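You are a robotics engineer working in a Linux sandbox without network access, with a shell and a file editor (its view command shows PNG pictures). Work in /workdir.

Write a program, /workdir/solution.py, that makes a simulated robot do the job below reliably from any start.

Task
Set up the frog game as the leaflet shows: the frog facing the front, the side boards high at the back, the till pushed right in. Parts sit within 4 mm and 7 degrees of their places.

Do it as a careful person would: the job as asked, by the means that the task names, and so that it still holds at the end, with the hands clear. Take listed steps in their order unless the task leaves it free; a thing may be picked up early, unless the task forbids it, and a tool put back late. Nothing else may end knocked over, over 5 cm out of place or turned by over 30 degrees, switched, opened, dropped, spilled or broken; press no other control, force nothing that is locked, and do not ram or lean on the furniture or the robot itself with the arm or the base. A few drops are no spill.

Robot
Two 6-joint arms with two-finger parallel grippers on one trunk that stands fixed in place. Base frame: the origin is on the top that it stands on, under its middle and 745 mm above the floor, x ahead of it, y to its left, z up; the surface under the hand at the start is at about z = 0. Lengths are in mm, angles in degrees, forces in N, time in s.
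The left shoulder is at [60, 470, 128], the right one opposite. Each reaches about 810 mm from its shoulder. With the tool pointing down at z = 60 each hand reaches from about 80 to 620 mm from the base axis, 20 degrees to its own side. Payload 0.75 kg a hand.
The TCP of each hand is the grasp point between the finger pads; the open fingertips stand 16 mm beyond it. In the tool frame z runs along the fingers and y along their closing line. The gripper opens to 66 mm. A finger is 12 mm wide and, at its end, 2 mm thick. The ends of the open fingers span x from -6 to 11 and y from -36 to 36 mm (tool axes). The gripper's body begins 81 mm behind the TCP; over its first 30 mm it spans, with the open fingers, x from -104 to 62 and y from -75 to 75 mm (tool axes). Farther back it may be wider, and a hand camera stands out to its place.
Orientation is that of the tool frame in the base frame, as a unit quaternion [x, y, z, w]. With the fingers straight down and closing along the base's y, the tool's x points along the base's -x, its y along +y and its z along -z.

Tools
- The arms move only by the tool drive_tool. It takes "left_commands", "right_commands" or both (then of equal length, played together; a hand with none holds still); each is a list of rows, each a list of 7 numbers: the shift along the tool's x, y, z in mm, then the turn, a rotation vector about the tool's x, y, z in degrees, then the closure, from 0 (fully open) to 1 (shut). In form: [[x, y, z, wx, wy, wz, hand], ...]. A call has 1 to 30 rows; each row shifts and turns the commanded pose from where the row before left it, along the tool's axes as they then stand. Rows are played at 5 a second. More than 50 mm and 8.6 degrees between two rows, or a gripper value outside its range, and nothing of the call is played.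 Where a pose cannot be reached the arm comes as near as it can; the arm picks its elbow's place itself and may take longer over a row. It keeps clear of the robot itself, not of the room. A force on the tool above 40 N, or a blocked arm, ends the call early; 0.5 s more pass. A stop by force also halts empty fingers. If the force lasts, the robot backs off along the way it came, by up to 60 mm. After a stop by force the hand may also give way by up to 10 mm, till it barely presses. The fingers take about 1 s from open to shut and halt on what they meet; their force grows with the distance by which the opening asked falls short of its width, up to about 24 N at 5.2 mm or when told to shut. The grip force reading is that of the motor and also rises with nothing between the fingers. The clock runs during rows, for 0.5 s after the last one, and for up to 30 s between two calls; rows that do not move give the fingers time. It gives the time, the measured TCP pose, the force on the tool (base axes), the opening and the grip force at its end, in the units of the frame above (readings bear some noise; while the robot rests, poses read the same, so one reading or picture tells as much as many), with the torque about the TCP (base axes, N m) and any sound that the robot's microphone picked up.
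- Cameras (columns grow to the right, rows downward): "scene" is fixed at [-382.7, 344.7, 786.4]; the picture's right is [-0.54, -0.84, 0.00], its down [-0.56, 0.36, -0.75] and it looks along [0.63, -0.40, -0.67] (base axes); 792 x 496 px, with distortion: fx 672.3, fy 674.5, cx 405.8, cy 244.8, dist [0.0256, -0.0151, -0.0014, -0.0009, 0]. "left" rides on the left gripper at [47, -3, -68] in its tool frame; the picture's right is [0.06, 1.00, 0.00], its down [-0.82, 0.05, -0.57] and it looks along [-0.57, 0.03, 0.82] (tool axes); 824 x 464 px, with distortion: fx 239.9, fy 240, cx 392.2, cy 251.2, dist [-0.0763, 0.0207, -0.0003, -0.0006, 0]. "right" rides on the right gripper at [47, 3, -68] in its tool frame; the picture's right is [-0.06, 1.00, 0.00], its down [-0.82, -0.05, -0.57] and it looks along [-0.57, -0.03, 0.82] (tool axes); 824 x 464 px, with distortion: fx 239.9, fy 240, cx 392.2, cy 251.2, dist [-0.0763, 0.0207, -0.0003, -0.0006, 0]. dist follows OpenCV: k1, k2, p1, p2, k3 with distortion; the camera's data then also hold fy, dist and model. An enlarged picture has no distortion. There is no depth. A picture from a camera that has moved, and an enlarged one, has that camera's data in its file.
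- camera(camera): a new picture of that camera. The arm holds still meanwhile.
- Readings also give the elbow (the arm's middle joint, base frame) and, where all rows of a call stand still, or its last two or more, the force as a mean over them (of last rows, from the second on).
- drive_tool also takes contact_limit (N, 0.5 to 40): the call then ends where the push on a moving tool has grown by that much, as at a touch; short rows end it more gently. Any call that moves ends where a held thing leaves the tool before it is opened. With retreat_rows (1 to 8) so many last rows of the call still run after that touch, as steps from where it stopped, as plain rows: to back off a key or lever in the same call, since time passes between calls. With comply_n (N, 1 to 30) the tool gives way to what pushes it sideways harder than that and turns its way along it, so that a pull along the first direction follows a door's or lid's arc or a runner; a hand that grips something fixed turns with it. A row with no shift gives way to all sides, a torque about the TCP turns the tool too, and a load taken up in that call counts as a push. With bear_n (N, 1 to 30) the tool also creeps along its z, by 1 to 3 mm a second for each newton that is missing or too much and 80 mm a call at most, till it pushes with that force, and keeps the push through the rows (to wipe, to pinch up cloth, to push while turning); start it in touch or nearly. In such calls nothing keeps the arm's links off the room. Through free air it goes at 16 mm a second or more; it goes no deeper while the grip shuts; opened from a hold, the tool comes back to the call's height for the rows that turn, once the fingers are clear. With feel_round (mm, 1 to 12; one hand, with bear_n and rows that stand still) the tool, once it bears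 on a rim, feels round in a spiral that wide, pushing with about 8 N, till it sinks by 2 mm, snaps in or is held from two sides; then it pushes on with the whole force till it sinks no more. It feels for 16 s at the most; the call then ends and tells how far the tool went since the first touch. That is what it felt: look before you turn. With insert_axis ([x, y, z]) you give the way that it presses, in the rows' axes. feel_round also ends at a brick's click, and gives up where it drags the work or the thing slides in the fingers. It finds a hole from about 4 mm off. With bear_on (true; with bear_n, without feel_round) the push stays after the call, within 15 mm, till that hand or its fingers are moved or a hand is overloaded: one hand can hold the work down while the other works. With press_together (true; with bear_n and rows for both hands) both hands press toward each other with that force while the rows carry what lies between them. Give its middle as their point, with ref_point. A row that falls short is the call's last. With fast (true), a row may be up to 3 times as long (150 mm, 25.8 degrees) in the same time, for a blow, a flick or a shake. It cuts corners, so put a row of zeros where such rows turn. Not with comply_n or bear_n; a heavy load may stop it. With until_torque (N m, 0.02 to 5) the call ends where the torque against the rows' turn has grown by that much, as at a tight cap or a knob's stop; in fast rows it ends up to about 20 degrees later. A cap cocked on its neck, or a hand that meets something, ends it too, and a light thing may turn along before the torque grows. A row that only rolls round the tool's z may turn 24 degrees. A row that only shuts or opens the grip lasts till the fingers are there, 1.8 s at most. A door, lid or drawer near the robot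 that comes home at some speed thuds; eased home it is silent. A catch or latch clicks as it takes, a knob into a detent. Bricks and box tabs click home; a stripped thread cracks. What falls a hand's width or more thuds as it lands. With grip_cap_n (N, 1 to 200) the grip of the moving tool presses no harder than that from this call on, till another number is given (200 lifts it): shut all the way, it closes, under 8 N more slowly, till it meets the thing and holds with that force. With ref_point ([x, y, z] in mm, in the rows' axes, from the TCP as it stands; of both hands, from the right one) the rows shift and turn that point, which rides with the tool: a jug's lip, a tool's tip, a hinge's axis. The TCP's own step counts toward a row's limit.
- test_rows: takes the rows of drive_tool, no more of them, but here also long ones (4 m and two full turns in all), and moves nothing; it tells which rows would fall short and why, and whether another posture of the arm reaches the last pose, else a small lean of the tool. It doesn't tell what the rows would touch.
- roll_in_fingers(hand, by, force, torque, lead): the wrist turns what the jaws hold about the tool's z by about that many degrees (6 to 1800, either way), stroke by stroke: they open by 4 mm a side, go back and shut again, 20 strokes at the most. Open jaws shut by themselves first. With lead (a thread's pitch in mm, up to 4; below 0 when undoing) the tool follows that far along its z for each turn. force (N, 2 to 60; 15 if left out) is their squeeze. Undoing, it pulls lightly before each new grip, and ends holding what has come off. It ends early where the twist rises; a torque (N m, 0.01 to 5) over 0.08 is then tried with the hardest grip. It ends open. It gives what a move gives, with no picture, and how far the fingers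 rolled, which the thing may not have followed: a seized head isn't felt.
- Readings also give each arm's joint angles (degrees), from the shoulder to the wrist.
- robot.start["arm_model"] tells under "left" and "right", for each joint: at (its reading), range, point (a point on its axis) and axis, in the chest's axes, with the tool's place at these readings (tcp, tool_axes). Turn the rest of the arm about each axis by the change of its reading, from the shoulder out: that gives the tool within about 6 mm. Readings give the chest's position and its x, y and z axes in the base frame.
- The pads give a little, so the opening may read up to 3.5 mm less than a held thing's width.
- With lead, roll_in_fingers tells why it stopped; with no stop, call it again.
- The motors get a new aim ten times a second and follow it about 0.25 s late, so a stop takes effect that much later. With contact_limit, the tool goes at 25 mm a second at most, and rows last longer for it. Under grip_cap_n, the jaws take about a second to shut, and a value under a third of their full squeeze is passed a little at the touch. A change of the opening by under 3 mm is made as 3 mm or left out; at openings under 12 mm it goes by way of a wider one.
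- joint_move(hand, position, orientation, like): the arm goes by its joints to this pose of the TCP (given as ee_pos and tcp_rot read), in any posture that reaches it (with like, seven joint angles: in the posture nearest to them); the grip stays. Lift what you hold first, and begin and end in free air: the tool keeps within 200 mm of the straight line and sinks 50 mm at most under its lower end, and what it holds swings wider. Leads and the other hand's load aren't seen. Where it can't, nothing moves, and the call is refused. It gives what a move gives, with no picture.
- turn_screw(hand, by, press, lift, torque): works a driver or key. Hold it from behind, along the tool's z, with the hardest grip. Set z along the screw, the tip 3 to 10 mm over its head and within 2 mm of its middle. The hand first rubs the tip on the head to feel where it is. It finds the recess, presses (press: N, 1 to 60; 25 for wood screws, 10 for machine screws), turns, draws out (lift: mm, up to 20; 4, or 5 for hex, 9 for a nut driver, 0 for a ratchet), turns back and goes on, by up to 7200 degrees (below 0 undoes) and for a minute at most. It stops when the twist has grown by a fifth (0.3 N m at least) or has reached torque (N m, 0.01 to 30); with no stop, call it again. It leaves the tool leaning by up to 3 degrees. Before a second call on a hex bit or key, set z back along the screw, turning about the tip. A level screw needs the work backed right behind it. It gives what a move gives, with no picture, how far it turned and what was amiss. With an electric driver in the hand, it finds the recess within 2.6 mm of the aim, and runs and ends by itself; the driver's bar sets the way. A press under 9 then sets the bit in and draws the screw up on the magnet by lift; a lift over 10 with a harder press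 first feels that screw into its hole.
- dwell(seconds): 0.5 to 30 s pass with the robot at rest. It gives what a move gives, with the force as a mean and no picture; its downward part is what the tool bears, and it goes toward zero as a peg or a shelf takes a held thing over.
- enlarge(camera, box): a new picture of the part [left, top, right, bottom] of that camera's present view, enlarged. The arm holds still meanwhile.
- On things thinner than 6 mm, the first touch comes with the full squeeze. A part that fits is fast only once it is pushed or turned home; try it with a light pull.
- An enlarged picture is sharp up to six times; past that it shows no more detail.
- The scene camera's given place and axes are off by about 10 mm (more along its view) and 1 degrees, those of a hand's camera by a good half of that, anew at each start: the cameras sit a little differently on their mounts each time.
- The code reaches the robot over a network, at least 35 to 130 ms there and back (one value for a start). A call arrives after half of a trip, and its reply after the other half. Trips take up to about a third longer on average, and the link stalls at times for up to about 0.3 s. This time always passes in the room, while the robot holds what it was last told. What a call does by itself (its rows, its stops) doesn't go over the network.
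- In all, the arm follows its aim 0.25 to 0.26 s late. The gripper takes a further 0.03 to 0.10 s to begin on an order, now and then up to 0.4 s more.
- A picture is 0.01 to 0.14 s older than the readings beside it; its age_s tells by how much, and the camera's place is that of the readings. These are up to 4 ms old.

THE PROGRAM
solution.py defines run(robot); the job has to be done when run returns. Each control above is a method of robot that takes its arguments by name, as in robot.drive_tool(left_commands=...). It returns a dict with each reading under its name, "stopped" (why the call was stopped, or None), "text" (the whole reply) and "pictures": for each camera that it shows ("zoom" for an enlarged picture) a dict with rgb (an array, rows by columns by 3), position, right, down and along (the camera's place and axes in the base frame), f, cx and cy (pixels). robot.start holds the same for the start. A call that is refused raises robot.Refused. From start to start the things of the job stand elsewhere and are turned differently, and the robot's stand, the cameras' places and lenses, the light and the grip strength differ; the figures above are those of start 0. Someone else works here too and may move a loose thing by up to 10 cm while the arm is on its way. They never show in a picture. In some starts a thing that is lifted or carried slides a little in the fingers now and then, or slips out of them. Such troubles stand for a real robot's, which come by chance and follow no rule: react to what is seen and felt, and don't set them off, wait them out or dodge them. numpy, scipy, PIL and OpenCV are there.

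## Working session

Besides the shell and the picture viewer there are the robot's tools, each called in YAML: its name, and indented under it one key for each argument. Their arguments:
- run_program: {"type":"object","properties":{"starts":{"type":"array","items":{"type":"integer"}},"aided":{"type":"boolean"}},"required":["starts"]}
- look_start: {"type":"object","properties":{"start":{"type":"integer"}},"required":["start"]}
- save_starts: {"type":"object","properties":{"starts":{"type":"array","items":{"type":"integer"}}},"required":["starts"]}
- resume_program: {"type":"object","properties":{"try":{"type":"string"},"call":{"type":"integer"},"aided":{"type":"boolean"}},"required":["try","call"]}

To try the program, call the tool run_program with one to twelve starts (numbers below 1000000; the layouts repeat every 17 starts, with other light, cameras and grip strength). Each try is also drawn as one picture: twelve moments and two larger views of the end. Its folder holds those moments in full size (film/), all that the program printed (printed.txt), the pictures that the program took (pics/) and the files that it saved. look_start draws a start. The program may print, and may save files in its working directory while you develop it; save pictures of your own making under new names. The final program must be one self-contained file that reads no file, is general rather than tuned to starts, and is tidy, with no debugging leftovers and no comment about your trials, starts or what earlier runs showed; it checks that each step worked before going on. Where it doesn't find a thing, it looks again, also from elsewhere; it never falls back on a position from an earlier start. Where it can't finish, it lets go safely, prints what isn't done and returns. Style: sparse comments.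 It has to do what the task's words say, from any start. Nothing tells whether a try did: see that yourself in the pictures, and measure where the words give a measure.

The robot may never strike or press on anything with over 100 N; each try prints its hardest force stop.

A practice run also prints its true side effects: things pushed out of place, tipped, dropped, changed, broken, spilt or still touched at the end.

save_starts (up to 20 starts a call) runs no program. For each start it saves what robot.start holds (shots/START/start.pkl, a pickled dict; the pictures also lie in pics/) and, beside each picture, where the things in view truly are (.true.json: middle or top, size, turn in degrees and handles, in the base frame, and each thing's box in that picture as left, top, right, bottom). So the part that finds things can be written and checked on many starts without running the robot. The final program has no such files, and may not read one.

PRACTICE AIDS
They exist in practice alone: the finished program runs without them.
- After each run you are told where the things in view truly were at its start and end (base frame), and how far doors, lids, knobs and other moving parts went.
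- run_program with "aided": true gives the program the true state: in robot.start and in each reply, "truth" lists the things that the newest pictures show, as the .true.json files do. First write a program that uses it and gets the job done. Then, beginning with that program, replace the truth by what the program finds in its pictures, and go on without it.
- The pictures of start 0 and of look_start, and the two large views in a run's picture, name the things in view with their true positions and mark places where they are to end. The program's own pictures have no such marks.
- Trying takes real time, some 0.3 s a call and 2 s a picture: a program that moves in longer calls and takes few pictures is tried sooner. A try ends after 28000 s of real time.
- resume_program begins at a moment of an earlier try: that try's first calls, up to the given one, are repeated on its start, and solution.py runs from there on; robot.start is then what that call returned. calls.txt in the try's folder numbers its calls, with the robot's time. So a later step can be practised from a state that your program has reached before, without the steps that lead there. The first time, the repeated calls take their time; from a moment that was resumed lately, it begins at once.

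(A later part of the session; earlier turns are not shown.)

run_program:
  starts: [500,501,502,503,504,505,506,507,508,509,510,511]
  aided: true

```text
start 500: the program ran to its end; ended at 891 s after 505 calls; force stops 0; side effects: none; picture: runs/023_start500/film.png
truly, at the start (base frame, mm): frog game cabinet middle [241.0, -5.0, 48.0], turned -83.0 degrees; arched back board middle [223.0, 217.0, 66.0], turned 3.0 degrees; sloping side board middle [219.0, 301.0, 46.0], turned 3.0 degrees; little bridge middle [324.0, -339.0, 19.0], turned -102.0 degrees; sloping side board middle [221.0, 259.0, 46.0], turned 3.0 degrees; little bridge middle [310.0, -451.0, 19.0], turned -77.0 degrees; brass frog middle [380.0, -208.0, 29.0], turned -77.0 degrees; paddle wheel middle [235.0, -433.0, 15.0], turned -38.0 degrees; token till middle [120.0, -280.0, 21.0], turned -105.0 degrees; board rest middle [221.0, 259.0, 12.0], turned -87.0 degrees; game leaflet middle [539.0, -448.0, 133.0], turned -88.0 degrees; brass polish tin middle [565.0, 470.0, 55.0], turned -80.0 degrees
truly, at the end (base frame, mm): frog game cabinet middle [265.0, -18.0, 48.0], turned -72.0 degrees; arched back board middle [360.0, 14.0, 120.0], turned 109.0 degrees; sloping side board middle [225.0, 106.0, 100.0], turned 18.0 degrees; little bridge middle [182.0, 43.0, 81.0], turned -72.0 degrees; sloping side board middle [307.0, -143.0, 100.0], turned 19.0 degrees; little bridge middle [236.0, -118.0, 81.0], turned 108.0 degrees; brass frog middle [297.0, -8.0, 91.0], turned -71.0 degrees; paddle wheel middle [210.0, -39.0, 86.0], turned 18.0 degrees; token till middle [188.0, -45.0, 31.0], turned -72.0 degrees; board rest middle [221.0, 260.0, 12.0], turned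 -87.0 degrees; game leaflet middle [539.0, -448.0, 133.0], turned -88.0 degrees; brass polish tin middle [565.0, 470.0, 55.0], turned -80.0 degrees
The frog game is set up.
1091 s real

start 501: the program ran to its end; ended at 1259 s after 642 calls; force stops 0; side effects: none; picture: runs/023_start501/film.png
truly, at the start (base frame, mm): frog game cabinet middle [186.0, -78.0, 48.0], turned -92.0 degrees; arched back board middle [229.0, 171.0, 66.0], turned -14.0 degrees; sloping side board middle [248.0, 252.0, 46.0], turned -14.0 degrees; little bridge middle [115.0, -328.0, 19.0], turned -73.0 degrees; sloping side board middle [239.0, 212.0, 46.0], turned -14.0 degrees; little bridge middle [326.0, -455.0, 19.0], turned -90.0 degrees; brass frog middle [421.0, -231.0, 29.0], turned -83.0 degrees; paddle wheel middle [267.0, -502.0, 15.0], turned 5.0 degrees; token till middle [262.0, -310.0, 21.0], turned -80.0 degrees; board rest middle [239.0, 212.0, 12.0], turned -104.0 degrees; game leaflet middle [495.0, -502.0, 133.0], turned -90.0 degrees; brass polish tin middle [515.0, 420.0, 55.0], turned -80.0 degrees
truly, at the end (base frame, mm): frog game cabinet middle [204.0, -94.0, 48.0], turned -82.0 degrees; arched back board middle [303.0, -79.0, 120.0], turned 98.0 degrees; sloping side board middle [188.0, 36.0, 100.0], turned 8.0 degrees; little bridge middle [156.0, -185.0, 81.0], turned -82.0 degrees; sloping side board middle [221.0, -223.0, 100.0], turned 8.0 degrees; little bridge middle [134.0, -18.0, 81.0], turned -82.0 degrees; brass frog middle [236.0, -90.0, 91.0], turned -82.0 degrees; paddle wheel middle [145.0, -101.0, 86.0], turned 8.0 degrees; token till middle [123.0, -105.0, 31.0], turned -82.0 degrees; board rest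 middle [239.0, 212.0, 12.0], turned -104.0 degrees; game leaflet middle [495.0, -502.0, 133.0], turned -90.0 degrees; brass polish tin middle [515.0, 420.0, 55.0], turned -80.0 degrees
the right arm was stopped: stopped in row 8 (right hand): the held thing left the tool; the commanded pose is now the measured one
the till is not where it was
The frog game is set up.
1484 s real

start 502: the program ran to its end; ended at 1225 s after 739 calls; force stops 0; side effects: none; picture: runs/023_start502/film.png
truly, at the start (base frame, mm): frog game cabinet middle [180.0, -50.0, 48.0], turned -90.0 degrees; arched back board middle [392.0, 219.0, 66.0], turned 36.0 degrees; sloping side board middle [343.0, 287.0, 46.0], turned 36.0 degrees; little bridge middle [304.0, -407.0, 19.0], turned -86.0 degrees; sloping side board middle [368.0, 253.0, 46.0], turned 36.0 degrees; little bridge middle [323.0, -282.0, 19.0], turned -89.0 degrees; brass frog middle [370.0, -155.0, 29.0], turned -77.0 degrees; paddle wheel middle [223.0, -448.0, 15.0], turned 0.0 degrees; token till middle [188.0, -298.0, 21.0], turned -101.0 degrees; board rest middle [368.0, 253.0, 12.0], turned -54.0 degrees; game leaflet middle [530.0, -422.0, 133.0], turned -85.0 degrees; brass polish tin middle [565.0, 470.0, 55.0], turned -80.0 degrees
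truly, at the end (base frame, mm): frog game cabinet middle [208.0, -69.0, 48.0], turned -76.0 degrees; arched back board middle [305.0, -45.0, 120.0], turned 104.0 degrees; sloping side board middle [178.0, 58.0, 100.0], turned 14.0 degrees; little bridge middle [170.0, -166.0, 81.0], turned -76.0 degrees; sloping side board middle [240.0, -196.0, 100.0], turned 14.0 degrees; little bridge middle [130.0, -1.0, 81.0], turned -76.0 degrees; brass frog middle [240.0, -62.0, 91.0], turned -76.0 degrees; paddle wheel middle [150.0, -84.0, 86.0], turned 14.0 degrees; token till middle [128.0, -89.0, 31.0], turned -76.0 degrees; board rest middle [367.0, 254.0, 12.0], turned -54.0 degrees; game leaflet middle [530.0, -422.0, 133.0], turned -85.0 degrees; brass polish tin middle [565.0, 470.0, 55.0], turned -80.0 degrees
the left side board does not go in
The frog game is set up.
1575 s real

start 503: the program ran to its end; ended at 1648 s after 1039 calls; force stops 0; side effects: none; picture: runs/023_start503/film.png
truly, at the start (base frame, mm): frog game cabinet middle [210.0, -31.0, 48.0], turned -84.0 degrees; arched back board middle [336.0, 212.0, 66.0], turned 35.0 degrees; sloping side board middle [288.0, 281.0, 46.0], turned 35.0 degrees; little bridge middle [293.0, -327.0, 19.0], turned -77.0 degrees; sloping side board middle [312.0, 247.0, 46.0], turned 35.0 degrees; little bridge middle [329.0, -456.0, 19.0], turned -123.0 degrees; brass frog middle [372.0, -300.0, 29.0], turned -79.0 degrees; paddle wheel middle [215.0, -436.0, 15.0], turned 25.0 degrees; token till middle [131.0, -283.0, 21.0], turned -103.0 degrees; board rest middle [312.0, 247.0, 12.0], turned -55.0 degrees; game leaflet middle [533.0, -410.0, 133.0], turned -90.0 degrees
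truly, at the end (base frame, mm): frog game cabinet middle [238.0, -44.0, 48.0], turned -71.0 degrees; arched back board middle [332.0, -11.0, 120.0], turned 109.0 degrees; sloping side board middle [197.0, 80.0, 100.0], turned 19.0 degrees; little bridge middle [154.0, 17.0, 81.0], turned -71.0 degrees; sloping side board middle [281.0, -168.0, 100.0], turned 19.0 degrees; little bridge middle [209.0, -144.0, 81.0], turned -71.0 degrees; brass frog middle [270.0, -34.0, 91.0], turned -71.0 degrees; paddle wheel middle [182.0, -65.0, 86.0], turned 19.0 degrees; token till middle [161.0, -71.0, 31.0], turned -71.0 degrees; board rest middle [311.0, 247.0, 12.0], turned -55.0 degrees; game leaflet middle [533.0, -410.0, 133.0], turned -90.0 degrees; brass polish tin middle [565.0, 470.0, 55.0], turned -80.0 degrees
the right side board does not go in
the right side board does not go in
the right side board does not go in
the right side board does not go in
the right side board does not go in
the till does not go in
The frog game is set up.
1995 s real

start 504: the program ran to its end; ended at 997 s after 564 calls; force stops 0; side effects: none; picture: runs/023_start504/film.png
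truly, at the start (base frame, mm): frog game cabinet middle [234.0, -32.0, 48.0], turned -73.0 degrees; arched back board middle [405.0, 237.0, 66.0], turned -8.0 degrees; sloping side board middle [417.0, 320.0, 46.0], turned -8.0 degrees; little bridge middle [352.0, -303.0, 19.0], turned -84.0 degrees; sloping side board middle [411.0, 279.0, 46.0], turned -8.0 degrees; little bridge middle [413.0, -412.0, 19.0], turned -63.0 degrees; brass frog middle [423.0, -252.0, 29.0], turned -74.0 degrees; paddle wheel middle [291.0, -461.0, 15.0], turned 23.0 degrees; token till middle [230.0, -316.0, 21.0], turned -95.0 degrees; board rest middle [411.0, 279.0, 12.0], turned -98.0 degrees; game leaflet middle [589.0, -456.0, 133.0], turned -91.0 degrees
truly, at the end (base frame, mm): frog game cabinet middle [244.0, -36.0, 48.0], turned -69.0 degrees; arched back board middle [338.0, 0.0, 120.0], turned 111.0 degrees; sloping side board middle [198.0, 87.0, 100.0], turned 21.0 degrees; little bridge middle [158.0, 22.0, 81.0], turned -69.0 degrees; sloping side board middle [292.0, -157.0, 100.0], turned 21.0 degrees; little bridge middle [219.0, -136.0, 81.0], turned 111.0 degrees; brass frog middle [275.0, -24.0, 91.0], turned -69.0 degrees; paddle wheel middle [189.0, -58.0, 86.0], turned 21.0 degrees; token till middle [168.0, -66.0, 31.0], turned -69.0 degrees; board rest middle [411.0, 280.0, 12.0], turned -98.0 degrees; game leaflet middle [589.0, -456.0, 133.0], turned -91.0 degrees; brass polish tin middle [615.0, 470.0, 55.0], turned -80.0 degrees
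The frog game is set up.
1223 s real

start 505: the program ran to its end; ended at 1027 s after 589 calls; force stops 0; side effects: none; picture: runs/023_start505/film.png
truly, at the start (base frame, mm): frog game cabinet middle [201.0, -8.0, 48.0], turned -77.0 degrees; arched back board middle [273.0, 249.0, 66.0], turned 21.0 degrees; sloping side board middle [243.0, 327.0, 46.0], turned 21.0 degrees; little bridge middle [292.0, -424.0, 19.0], turned -77.0 degrees; sloping side board middle [258.0, 288.0, 46.0], turned 21.0 degrees; little bridge middle [387.0, -322.0, 19.0], turned -69.0 degrees; brass frog middle [344.0, -229.0, 29.0], turned -63.0 degrees; paddle wheel middle [240.0, -454.0, 15.0], turned -3.0 degrees; token till middle [214.0, -258.0, 21.0], turned -95.0 degrees; board rest middle [258.0, 288.0, 12.0], turned -69.0 degrees; game leaflet middle [536.0, -386.0, 133.0], turned -92.0 degrees; brass polish tin middle [565.0, 470.0, 55.0], turned -80.0 degrees
truly, at the end (base frame, mm): frog game cabinet middle [233.0, -19.0, 48.0], turned -63.0 degrees; arched back board middle [322.0, 26.0, 120.0], turned 117.0 degrees; sloping side board middle [175.0, 98.0, 100.0], turned 27.0 degrees; little bridge middle [217.0, -122.0, 81.0], turned 117.0 degrees; sloping side board middle [292.0, -136.0, 100.0], turned 27.0 degrees; little bridge middle [142.0, 30.0, 81.0], turned -63.0 degrees; brass frog middle [263.0, -5.0, 91.0], turned -63.0 degrees; paddle wheel middle [181.0, -48.0, 86.0], turned 27.0 degrees; token till middle [160.0, -57.0, 31.0], turned -63.0 degrees; board rest middle [257.0, 289.0, 12.0], turned -69.0 degrees; game leaflet middle [536.0, -386.0, 133.0], turned -92.0 degrees; brass polish tin middle [565.0, 470.0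, 55.0], turned -80.0 degrees
The frog game is set up.
1302 s real

start 506: the program ran to its end; ended at 1275 s after 787 calls; force stops 0; side effects: none; picture: runs/023_start506/film.png
truly, at the start (base frame, mm): frog game cabinet middle [200.0, -7.0, 48.0], turned -87.0 degrees; arched back board middle [257.0, 225.0, 66.0], turned 26.0 degrees; sloping side board middle [221.0, 300.0, 46.0], turned 26.0 degrees; little bridge middle [198.0, -278.0, 19.0], turned -103.0 degrees; sloping side board middle [239.0, 263.0, 46.0], turned 26.0 degrees; little bridge middle [323.0, -460.0, 19.0], turned -98.0 degrees; brass frog middle [337.0, -277.0, 29.0], turned -113.0 degrees; paddle wheel middle [201.0, -438.0, 15.0], turned 27.0 degrees; token till middle [84.0, -295.0, 21.0], turned -115.0 degrees; board rest middle [239.0, 263.0, 12.0], turned -64.0 degrees; game leaflet middle [519.0, -440.0, 133.0], turned -89.0 degrees; brass polish tin middle [565.0, 470.0, 55.0], turned -80.0 degrees
truly, at the end (base frame, mm): frog game cabinet middle [226.0, -22.0, 48.0], turned -75.0 degrees; arched back board middle [323.0, 3.0, 120.0], turned 105.0 degrees; sloping side board middle [193.0, 105.0, 100.0], turned 15.0 degrees; little bridge middle [190.0, -119.0, 81.0], turned -75.0 degrees; sloping side board middle [259.0, -148.0, 100.0], turned 15.0 degrees; little bridge middle [147.0, 45.0, 81.0], turned -75.0 degrees; brass frog middle [257.0, -14.0, 91.0], turned -75.0 degrees; paddle wheel middle [168.0, -37.0, 86.0], turned 15.0 degrees; token till middle [147.0, -44.0, 31.0], turned -75.0 degrees; board rest middle [239.0, 264.0, 12.0], turned -64.0 degrees; game leaflet middle [519.0, -440.0, 133.0], turned -89.0 degrees;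 brass polish tin middle [565.0, 470.0, 55.0], turned -80.0 degrees
the right side board does not go in
the right side board does not go in
the right side board does not go in
The frog game is set up.
1686 s real

start 507: the program ran to its end; ended at 1283 s after 754 calls; force stops 0; side effects: none; picture: runs/023_start507/film.png
truly, at the start (base frame, mm): frog game cabinet middle [232.0, 10.0, 48.0], turned -87.0 degrees; arched back board middle [371.0, 267.0, 66.0], turned -23.0 degrees; sloping side board middle [404.0, 344.0, 46.0], turned -23.0 degrees; little bridge middle [277.0, -315.0, 19.0], turned -86.0 degrees; sloping side board middle [388.0, 305.0, 46.0], turned -23.0 degrees; little bridge middle [407.0, -229.0, 19.0], turned -95.0 degrees; brass frog middle [339.0, -210.0, 29.0], turned -54.0 degrees; paddle wheel middle [325.0, -296.0, 15.0], turned -7.0 degrees; token till middle [184.0, -220.0, 21.0], turned -95.0 degrees; board rest middle [388.0, 305.0, 12.0], turned -113.0 degrees
truly, at the end (base frame, mm): frog game cabinet middle [268.0, -10.0, 48.0], turned -70.0 degrees; arched back board middle [361.0, 24.0, 120.0], turned 110.0 degrees; sloping side board middle [224.0, 113.0, 100.0], turned 20.0 degrees; little bridge middle [183.0, 49.0, 81.0], turned -70.0 degrees; sloping side board middle [312.0, -134.0, 100.0], turned 20.0 degrees; little bridge middle [241.0, -110.0, 81.0], turned -70.0 degrees; brass frog middle [299.0, 0.0, 91.0], turned -70.0 degrees; paddle wheel middle [213.0, -33.0, 86.0], turned 20.0 degrees; token till middle [191.0, -39.0, 31.0], turned -70.0 degrees; board rest middle [387.0, 305.0, 12.0], turned -113.0 degrees; game leaflet middle [542.0, -416.0, 133.0], turned -91.0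 degrees; brass polish tin middle [565.0, 520.0, 55.0], turned -80.0 degrees
the left bridge is not where it should be
the right bridge does not go in
The frog game is set up.
1749 s real

start 508: the program ran to its end; ended at 913 s after 536 calls; force stops 0; side effects: none; picture: runs/023_start508/film.png
truly, at the start (base frame, mm): frog game cabinet middle [221.0, -15.0, 48.0], turned -78.0 degrees; arched back board middle [398.0, 210.0, 66.0], turned -10.0 degrees; sloping side board middle [412.0, 293.0, 46.0], turned -10.0 degrees; little bridge middle [364.0, -390.0, 19.0], turned -92.0 degrees; sloping side board middle [405.0, 252.0, 46.0], turned -10.0 degrees; little bridge middle [414.0, -350.0, 19.0], turned -117.0 degrees; brass frog middle [411.0, -238.0, 29.0], turned -67.0 degrees; paddle wheel middle [296.0, -460.0, 15.0], turned 10.0 degrees; token till middle [241.0, -300.0, 21.0], turned -116.0 degrees; board rest middle [405.0, 252.0, 12.0], turned -100.0 degrees; game leaflet middle [578.0, -434.0, 133.0], turned -93.0 degrees
truly, at the end (base frame, mm): frog game cabinet middle [246.0, -25.0, 48.0], turned -67.0 degrees; arched back board middle [338.0, 15.0, 120.0], turned 113.0 degrees; sloping side board middle [195.0, 95.0, 100.0], turned 23.0 degrees; little bridge middle [225.0, -127.0, 81.0], turned -67.0 degrees; sloping side board middle [299.0, -145.0, 100.0], turned 24.0 degrees; little bridge middle [158.0, 29.0, 81.0], turned 113.0 degrees; brass frog middle [277.0, -13.0, 91.0], turned -67.0 degrees; paddle wheel middle [192.0, -50.0, 86.0], turned 23.0 degrees; token till middle [171.0, -59.0, 31.0], turned -67.0 degrees; board rest middle [405.0, 253.0, 12.0], turned -100.0 degrees; game leaflet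 middle [578.0, -434.0, 133.0], turned -93.0 degrees; brass polish tin middle [615.0, 470.0, 55.0], turned -80.0 degrees
the till is not where it was
The frog game is set up.
1141 s real

start 509: the program ran to its end; ended at 1835 s after 1164 calls; force stops 0; side effects: none; picture: runs/023_start509/film.png
truly, at the start (base frame, mm): frog game cabinet middle [201.0, -62.0, 48.0], turned -87.0 degrees; arched back board middle [356.0, 202.0, 66.0], turned 8.0 degrees; sloping side board middle [345.0, 285.0, 46.0], turned 8.0 degrees; little bridge middle [402.0, -327.0, 19.0], turned -94.0 degrees; sloping side board middle [350.0, 244.0, 46.0], turned 8.0 degrees; little bridge middle [302.0, -317.0, 19.0], turned -104.0 degrees; brass frog middle [384.0, -237.0, 29.0], turned -85.0 degrees; paddle wheel middle [250.0, -445.0, 15.0], turned 33.0 degrees; token till middle [180.0, -308.0, 21.0], turned -73.0 degrees; board rest middle [350.0, 244.0, 12.0], turned -82.0 degrees; game leaflet middle [543.0, -454.0, 133.0], turned -88.0 degrees
truly, at the end (base frame, mm): frog game cabinet middle [218.0, -73.0, 48.0], turned -79.0 degrees; arched back board middle [317.0, -55.0, 120.0], turned 101.0 degrees; sloping side board middle [194.0, 55.0, 100.0], turned 11.0 degrees; little bridge middle [144.0, -1.0, 81.0], turned -79.0 degrees; sloping side board middle [243.0, -202.0, 100.0], turned 11.0 degrees; little bridge middle [176.0, -168.0, 81.0], turned -79.0 degrees; brass frog middle [251.0, -67.0, 91.0], turned -79.0 degrees; paddle wheel middle [160.0, -84.0, 86.0], turned 11.0 degrees; token till middle [138.0, -89.0, 31.0], turned -79.0 degrees; board rest middle [350.0, 248.0, 12.0], turned -82.0 degrees; game leaflet middle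 [543.0, -454.0, 133.0], turned -88.0 degrees; brass polish tin middle [565.0, 470.0, 55.0], turned -80.0 degrees
the back board does not go in
the back board does not go in
the back board does not go in
the till is not where it was
the till is not where it was
the right arm has no free way
the right arm has no free way
The frog game is set up.
2274 s real

start 510: the program ran to its end; ended at 910 s after 530 calls; force stops 0; side effects: none; picture: runs/023_start510/film.png
truly, at the start (base frame, mm): frog game cabinet middle [198.0, -11.0, 48.0], turned -83.0 degrees; arched back board middle [277.0, 202.0, 66.0], turned 3.0 degrees; sloping side board middle [272.0, 286.0, 46.0], turned 3.0 degrees; little bridge middle [305.0, -323.0, 19.0], turned -124.0 degrees; sloping side board middle [275.0, 244.0, 46.0], turned 3.0 degrees; little bridge middle [325.0, -454.0, 19.0], turned -64.0 degrees; brass frog middle [340.0, -219.0, 29.0], turned -60.0 degrees; paddle wheel middle [270.0, -448.0, 15.0], turned -2.0 degrees; token till middle [80.0, -266.0, 21.0], turned -128.0 degrees; board rest middle [275.0, 244.0, 12.0], turned -87.0 degrees
truly, at the end (base frame, mm): frog game cabinet middle [232.0, -29.0, 48.0], turned -67.0 degrees; arched back board middle [324.0, 10.0, 120.0], turned 113.0 degrees; sloping side board middle [183.0, 92.0, 100.0], turned 23.0 degrees; little bridge middle [145.0, 26.0, 81.0], turned -67.0 degrees; sloping side board middle [283.0, -150.0, 100.0], turned 23.0 degrees; little bridge middle [210.0, -131.0, 81.0], turned 113.0 degrees; brass frog middle [263.0, -17.0, 91.0], turned -67.0 degrees; paddle wheel middle [178.0, -54.0, 86.0], turned 23.0 degrees; token till middle [157.0, -62.0, 31.0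], turned -67.0 degrees; board rest middle [274.0, 245.0, 12.0], turned -87.0 degrees; game leaflet middle [518.0, -433.0, 133.0], turned -86.0 degrees; brass polish tin middle [565.0, 470.0, 55.0], turned -80.0 degrees
The frog game is set up.
1173 s real

start 511: the program ran to its end; ended at 910 s after 542 calls; force stops 0; side effects: none; picture: runs/023_start511/film.png
truly, at the start (base frame, mm): frog game cabinet middle [233.0, 6.0, 48.0], turned -76.0 degrees; arched back board middle [345.0, 224.0, 66.0], turned -14.0 degrees; sloping side board middle [365.0, 306.0, 46.0], turned -14.0 degrees; little bridge middle [271.0, -423.0, 19.0], turned -75.0 degrees; sloping side board middle [355.0, 265.0, 46.0], turned -14.0 degrees; little bridge middle [394.0, -361.0, 19.0], turned -111.0 degrees; brass frog middle [334.0, -228.0, 29.0], turned -73.0 degrees; paddle wheel middle [330.0, -331.0, 15.0], turned -22.0 degrees; token till middle [192.0, -299.0, 21.0], turned -82.0 degrees; board rest middle [355.0, 265.0, 12.0], turned -104.0 degrees; game leaflet middle [547.0, -436.0, 133.0], turned -89.0 degrees; brass polish tin middle [565.0, 470.0, 55.0], turned -80.0 degrees
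truly, at the end (base frame, mm): frog game cabinet middle [257.0, -4.0, 48.0], turned -65.0 degrees; arched back board middle [348.0, 38.0, 120.0], turned 115.0 degrees; sloping side board middle [204.0, 115.0, 100.0], turned 25.0 degrees; little bridge middle [168.0, 48.0, 81.0], turned 115.0 degrees; sloping side board middle [312.0, -124.0, 100.0], turned 25.0 degrees; little bridge middle [238.0, -106.0, 81.0], turned -65.0 degrees; brass frog middle [287.0, 8.0, 91.0], turned -65.0 degrees; paddle wheel middle [204.0, -30.0, 86.0], turned 25.0 degrees; token till middle [183.0, -39.0, 31.0], turned -65.0 degrees; board rest middle [355.0, 266.0, 12.0], turned -104.0 degrees; game leaflet middle [547.0, -436.0, 133.0], turned -89.0 degrees; brass polish tin middle [565.0, 470.0, 55.0], turned -80.0 degrees
The frog game is set up.
1148 s real
```

```bash
cd /workdir; ls src dev runs | head -120; wc -l src/*.py; cat build.sh
```

```text
dev:
__pycache__
bak
ex.py
fg.py
geo.py
kin.py
off.py
rec.py
sim.py
summ.py
surv.py
survey.py
t.py
t_base.py
vz.py

runs:
002_start15
003_start15
004_start6
005_start1
005_start10
005_start15
005_start4
005_start6
005_start8
006_start1
006_start8
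007_start1
008_start1
009_start1
010_start0
011_start0
012_start0
013_start1
014_start1
015_start108
015_start126
015_start144
015_start162
015_start17
015_start180
015_start198
015_start216
015_start36
015_start54
015_start72
015_start90
016_start1
016_start21
016_start40
016_start59
017_start1
018_start1
018_start21
019_start40
020_start234
020_start252
020_start270
020_start288
021_start0
022_start306
022_start324
022_start342
022_start360
022_start378
022_start396
022_start414
022_start432
023_start500
023_start501
023_start502
023_start503
023_start504
023_start505
023_start506
023_start507
023_start508
023_start509
023_start510
023_start511

src:
a_base.py
b_solid.py
c_models.py
d_vision.py
e_arm.py
f_calibrate.py
g_parts.py
h_table.py
i_game.py
   89 src/a_base.py
  119 src/b_solid.py
  137 src/c_models.py
  296 src/d_vision.py
  233 src/e_arm.py
  118 src/f_calibrate.py
  100 src/g_parts.py
  295 src/h_table.py
  427 src/i_game.py
 1814 total
#!/bin/bash
cd /workdir; cat src/[a-z]_*.py > dev/fg.py
```

```bash
cd /workdir; cat src/h_table.py
```

```text
# ---------------------------------------------------------------- what is where, and getting about

def room(things, P):
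    return min(model.distance(apply(inv(T), P), 60) for model, T in things)


def crowding(things, P, wanted=15):
    """A cost that grows as the points come near things."""
    gaps = np.array([room([thing], P) for thing in things])
    return (2 * np.maximum(wanted - gaps, 0) + 30 * np.maximum(2 - gaps, 0)).sum()


def cheapest(options, *extras):
    """Of (cost, choice) pairs the choice that costs least once the extra costs are added, or None."""
    least, best = np.inf, None
    for cost, choice in sorted(options, key=lambda o: o[0]):
        for extra in extras:
            cost += extra(choice) if cost < least else 0
        if cost < least:
            least, best = cost, choice
    return best


def level(T):
    return flat(*T[:2, 3], yaw_of(T))


class Table:
    """Keeps track of the things on the table, and moves the arms among them."""

    def __init__(self, robot):
        self.right, self.left = self.arms = Arm(robot, "right"), Arm(robot, "left")
        self.cabinet = self.leaflet = self.rack = None
        self.parts, self.astray, self.random = game_parts(), False, np.random.default_rng(0)
        self.boards, self.till = self.parts[4:7], self.parts[7]

    def other(self, arm):
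        return self.left if arm is self.right else self.right

    def lying(self, but=None):
        return [p for p in self.parts if not p.lost and p not in (but, self.left.held, self.right.held)]

    def things(self, but=None):
        """Models and poses of all that stands on the table."""
        fixed = [(CABINET, self.cabinet), (MAST, np.eye(4)), (LEAFLET, self.leaflet), (RACK, self.rack)]
        return [t for t in fixed if t[1] is not None] + [(p.model, p.T) for p in self.lying(but)]

    def obstacles(self, but=None):
        return self.things(but) + [(ARM_FOOT, shift(*a.shoulder[:2])) for a in self.arms]

    def move_cabinet(self, T):
        for part in self.parts:
            if part.seated:
                part.T = T @ inv(self.cabinet) @ part.T
        self.cabinet = T

    def route(self, arm, goal, margins=(25, 25, 18, 14, 10, 10)):
        """The shortest free way to these joint angles by scattered stops, or None. Each round adds stops."""
        body, things = arm.body(), self.obstacles() + self.other(arm).things() + [(TABLE, np.eye(4))]
        clearance = lambda q: room(things, arm.points(q, body))
        place = lambda q: np.r_[arm.fk(q)[:3, 3], 2 * q]
        ends = [(place(q), clearance(q)) for q in (arm.aim, goal)]
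        free = lambda q: clearance(q) > min([margin] + [c - 2 + 0.3 * max(norm(place(q) - p) - 50, 0) for p, c in ends])
        random, stops, edges = self.random, [arm.aim, goal], {}
        new = [shift(z=z) @ arm.fk(q) for q in stops for z in (40, 80, 130, 190)]
        for margin in margins if ends[1][1] > 2 else ():
            for q in random.dirichlet((0.7, 0.7, 0.3), 50) @ [arm.aim, goal, arm.reach(arm.berth)]:
                new.append(shift(*random.uniform((-90, -90, 0), (90, 90, 170))) @ arm.fk(q))
            for q in [arm.aim, goal] * 15:
                new.append(shift(*random.uniform((-70, -70, 0), (70, 70, 120))) @ arm.fk(q) @ turn(*random.normal(0, 12, 3)))
            stops, new = stops + [q for q in map(arm.solve, new) if q is not None and free(q)], []
            P = np.array([place(q) for q in stops])
            cost = (norm(P - P[:, None]) + 40) * (1 + bool(arm.held) * (P[:, 2] + P[:, 2:3]) / 400)
            for (i, j), ok in edges.items():
                cost[i, j] *= 1 if ok else np.inf
            for _ in range(250):
                before, way = dijkstra(cost, indices=1, return_predecessors=True)[1], [0]
                while before[way[-1]] >= 0:
                    way.append(before[way[-1]])
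                if way[-1] != 1:
                    break
                for i, j in set(zip(way, way[1:])) - set(edges):
                    between = np.linspace(stops[i], stops[j], int(norm(P[i] - P[j]) / 25) + 3)[1:-1]
                    edges[i, j] = edges[j, i] = all(map(free, random.permutation(between)))
                    if not edges[i, j]:
                        cost[i, j] = cost[j, i] = np.inf
                        break
                else:
                    log("  route", arm.hand, margin, [arm.fk(stops[k])[:3, 3].round() for k in way[1:]])
                    return [q for i, j in zip(way, way[1:]) for q in arm.sweep(stops[i], stops[j], 35)]

    def travel(self, arm, goal):
        path = self.route(arm, arm.reach(goal))
        if not path:
            raise Trouble(f"the {arm.hand} arm has no free way")
        arm.play(path)

    def park(self, arm):
        if norm(arm.T[:3, 3] - arm.berth[:3, 3]) > 30:
            self.travel(arm, arm.berth)

    def watch(self, arm, model, T, axis, things, target):
        """Brings the camera to where it sees the model at T well, as nearly along the axis as may be."""
        P = apply(T, model.skin[::len(model.skin) // 150 + 1])
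        arm.opening, options = 40, []
        body = arm.body()
        for distance in 0.4 * np.ptp(model.bounds[:, 0]) + np.array([175, 235]):
            for yaw in range(-160, 161, 20):
                for lean in (-50, -35, -15, 25, 50):
                    goal = arm.gaze(target, distance, yaw, lean)
                    q = arm.solve(goal)
                    clearance = -1 if q is None else room(things, arm.points(q, body))
                    if clearance < 22:
                        continue
                    camera = goal @ arm.mount.T
                    eye, (x, y, z) = camera[:3, 3], apply(inv(camera), P).T
                    seen = (np.abs(x) < 1.3 * z) & (y > -0.9 * z) & (y < -0.12 * z)
                    for other, at in things:
                        if other not in (model, ARM_FOOT):
                            seen &= other.cast(apply(inv(at), eye), (P - eye) @ at[:3, :3])[0] > 0.98
                    worth = 100 * seen.mean() * (0.4 + abs(unit(target - eye) @ axis)) * 220 / norm(target - eye)
                    options.append((0.6 * max(45 - clearance, 0) + 0.05 * abs(yaw) - worth, yaw, lean, goal))
        for cost, yaw, lean, goal in sorted(options, key=lambda o: o[0])[:4]:
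            log("  watch", arm.hand, cost, yaw, lean)
            path = self.route(arm, arm.solve(goal))
            if path:
                return arm.play(path)
        raise Trouble(f"the {arm.hand} camera cannot get a view")

    # ------------------------------------------------------------ looking

    def look(self, arm, things):
        """A picture in which these things hide what lies behind them."""
        view = arm.look()
        for model, T in things + self.other(arm).things():
            if model is not RACK:
                view.add(model, [Frame(T)], fitted=False)
        return view

    def views_of(self, target, things):
        """Pictures of a place from two sides, by a free hand."""
        arm = min(self.arms, key=lambda a: 1e3 * bool(a.held) - a.side * target[1])
        self.park(self.other(arm))
        arm.opening, views = 40, []
        for yaw in wrap(self.random.uniform(-60, 60) + np.array([-50, 50, 130, -130])):
            q = arm.solve(arm.gaze(np.r_[target, 40], 290, yaw, -8))
            path = q is not None and len(views) < 2 and self.route(arm, q)
            if path:
                arm.play(path)
                views.append(self.look(arm, things))
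        return views

    def supported(self, model):
        """A test of whether the model can lie at a pose, on the table or on the cabinet."""
        def test(T):
            x, y, _ = middle = apply(T, model.middle)
            over = (np.abs(apply(inv(self.cabinet), middle)[:2]) < (142, 112)).all()
            return -50 < x < 600 and abs(y) < 600 and over == (apply(T, model.points)[:, 2].min() > TOP / 2)
        return test

    def survey(self, wanted):
        """Looks over the table on the right for the leaflet and for parts that stand upright."""
        arm = self.right
        arm.opening = 40
        for target, yaw in (((330, -280), 140), ((310, -340), 30), ((170, -290), 40), ((390, -240), 60)):
            missing = [p for p in wanted if p.lost]
            if not missing and self.leaflet is not None:
                return
            self.travel(arm, arm.gaze(np.r_[target, 0], 300, yaw, 10))
            view = self.look(arm, self.things())
            if self.leaflet is None:
                self.leaflet = find_leaflet(view)
                if self.leaflet is not None:
                    view.add(LEAFLET, [Frame(self.leaflet)], fitted=False)
            for part in missing:
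                log(" ", part.name)
                T = spot([view], part.model, [part.rest], part.yaws, self.supported(part.model), ON_TABLE)
                if T is not None:
                    part.note(T)
                    view.add(part.model, [Frame(T)], fitted=False)
            show(view, "survey")

    def find_rack(self):
        """Finds the boards that still stand in their rack."""
        arm, boards = self.left, [p for p in self.boards if p.racked]
        model = Model([Solid(apply(p.rest, p.model.points), p.model.solid_colours[0]) for p in boards[::-1]])
        arm.opening = 40
        self.park(self.right)
        for target, yaw in (((290, 240), -50), ((290, 260), 130), ((400, 280), -40), ((180, 250), -20), ((300, 380), 90)):
            self.travel(arm, arm.gaze(np.r_[target, 40], 320, yaw, 0))
            view = self.look(arm, [t for t in self.things() if not any(t[1] is p.T for p in boards)])
            T = spot([view], model, [np.eye(4)], range(0, 360, 10), self.supported(model), ON_TABLE)
            if T is not None:
                show(view.add(model, [Frame(T)]), "rack")
                self.rack = T
                for part in boards:
                    part.note(T @ part.rest)
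                return

    def find(self, part):
        """Looks for a part, however it lies: first where it was last, then all over the table."""
        if part.racked:
            self.find_rack()
        places = [(300, -280), (230, 0), (300, 280), (430, 0), (120, -250), (120, 250), (300, -470), (300, 470)]
        if part.T is not None:
            last = apply(part.T, part.model.middle)[:2]
            places = [last, last] + sorted(places, key=lambda p: norm(p - last))
        rests = [shift(z=z) @ T for z in (0, TOP + 3) for T in part.tumbles]
        for place in places if part.lost else ():
            views = self.views_of(place, self.things())
            T = spot(views, part.model, rests, part.yaws, self.supported(part.model), ANYHOW)
            for view in views:
                show(view if T is None else view.add(part.model, [Frame(T)]), "find")
                T is None or view.things.pop()
            if T is not None:
                alike = [T @ turn(x=a) for a in range(0, 360, 90 if part.model is WHEEL else 360)]
                return part.note(min(alike, key=tilt_of), views)
        if part.lost:
            raise Trouble(f"the {part.name} was not found")

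    def find_cabinet_again(self):
        for _ in range(3):
            views = self.views_of(self.cabinet[:2, 3], [(MAST, np.eye(4))])
            T = spot(views, CABINET, [np.eye(4)], yaw_of(self.cabinet) + np.arange(-60, 61, 10), lambda T: True, ON_TABLE)
            if T is not None:
                self.astray = False
                return self.move_cabinet(level(T))
        self.astray = False

    def refit(self, arm, part):
        """Measures a lying part anew from where the arm stands."""
        view = self.look(arm, self.things(but=part))
        for earlier in part.views:
            earlier.chain[0].sigma = np.repeat((2, 0.4), 3)
        met, T = measure(part.views + [view], part.model, part.T, ANYHOW if part.views else ON_TABLE, (14, 8, 4, 3, 2), 300)
        if part.views:
            met = min(met, measure([view], part.model, T, ON_TABLE, (2,))[0] + 0.1)
        log("refit", part.name, met, to_vec(inv(part.T) @ T))
        show(view.add(part.model, [Frame(T)]), "refit")
        view.things.pop()
        if met < 0.45:
            part.lost = True
            raise Trouble(f"the {part.name} is not where it was")
        part.note(arm.T @ inv(view.chain[0].T) @ T, part.views and part.views[-3:] + [view])

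    def sight(self, arms, part=None, loose=1):
        """Measures the cabinet, and a part on it or in the first arm's hand, as that arm's readings have them."""
        arm, views = arms[0], [a.look() for a in arms]
        tool, cabinet = views[0].chain[0], Frame(level(self.cabinet), (2 * loose, 2 * loose, 0.3, 0.05, 0.05, 0.7 * loose))
        for view, a in zip(views, arms):
            for p in self.lying(but=part):
                view.add(p.model, [cabinet, Frame(inv(self.cabinet) @ p.T)] if p.seated else [Frame(p.T)], False)
            view.add(MAST, [], False)
            if a is not arm:
                view.add(finger_model(arm.width), [tool]).add(BODY, [tool], False)
        if arm.held:
            pads = shift(3, 0, 8)
            slip = Frame(np.eye(4), (4, 0.3, 4, 0.7, 6, 0.7))
            chain = [tool, Frame(pads), slip, Frame(inv(pads) @ arm.hold)]
        elif part:
            slip = Frame(np.eye(4), (3, 3))
            chain = [cabinet, Frame(inv(self.cabinet) @ part.T), slip]
        for view in views:
            view.add(CABINET, [cabinet])
            if part:
                view.add(part.model, chain)
        reaches = (16, 10, 6, 3, 2, 2)
        met = fit(views, reaches, 300)
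        if met[CABINET][0] < 0.6:
            starts = [level(self.cabinet) @ flat(x, y, yaw) for x, y, yaw in [(0, 0, 0), *(12, 12, 5) * np.r_[np.eye(3), -np.eye(3)]]]
            best_fit(views, cabinet, starts, reaches, loyalty=0.12)
            met = fit(views, reaches[2:], 300)
        if part and arm.held and met[part.model][0] < 0.55:
            starts = [shift(x, 0, z) @ turn(y=a) for x, z, a in [(0, 0, 0), *(8, 8, 14) * np.r_[np.eye(3), -np.eye(3)]]]
            best_fit(views, slip, starts, reaches, loyalty=0.03)
            met = fit(views, reaches[2:], 300)
        seen = arm.T @ inv(tool.T)
        log("sight", [(round(float(s), 2), n) for s, n in met.values()], "cab", to_vec(inv(self.cabinet) @ seen @ cabinet.T)[[0, 1, 2, 5]],
            "slip", to_vec(slip.T) if part else "")
        for view in views:
            show(view, "sight")
        if met[CABINET][0] < 0.45 and met[CABINET][1] > 40:
            self.astray = True
            raise Trouble("the cabinet is not where it was")
        self.move_cabinet(seen @ cabinet.T)
        if part:
            if met[part.model][0] < 0.4:
                part.lost = not arm.held
                raise Trouble(f"the {part.name} is not where it should be")
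            part.T = seen @ chained(chain)
            if arm.held:
                arm.hold = inv(arm.T) @ part.T
```

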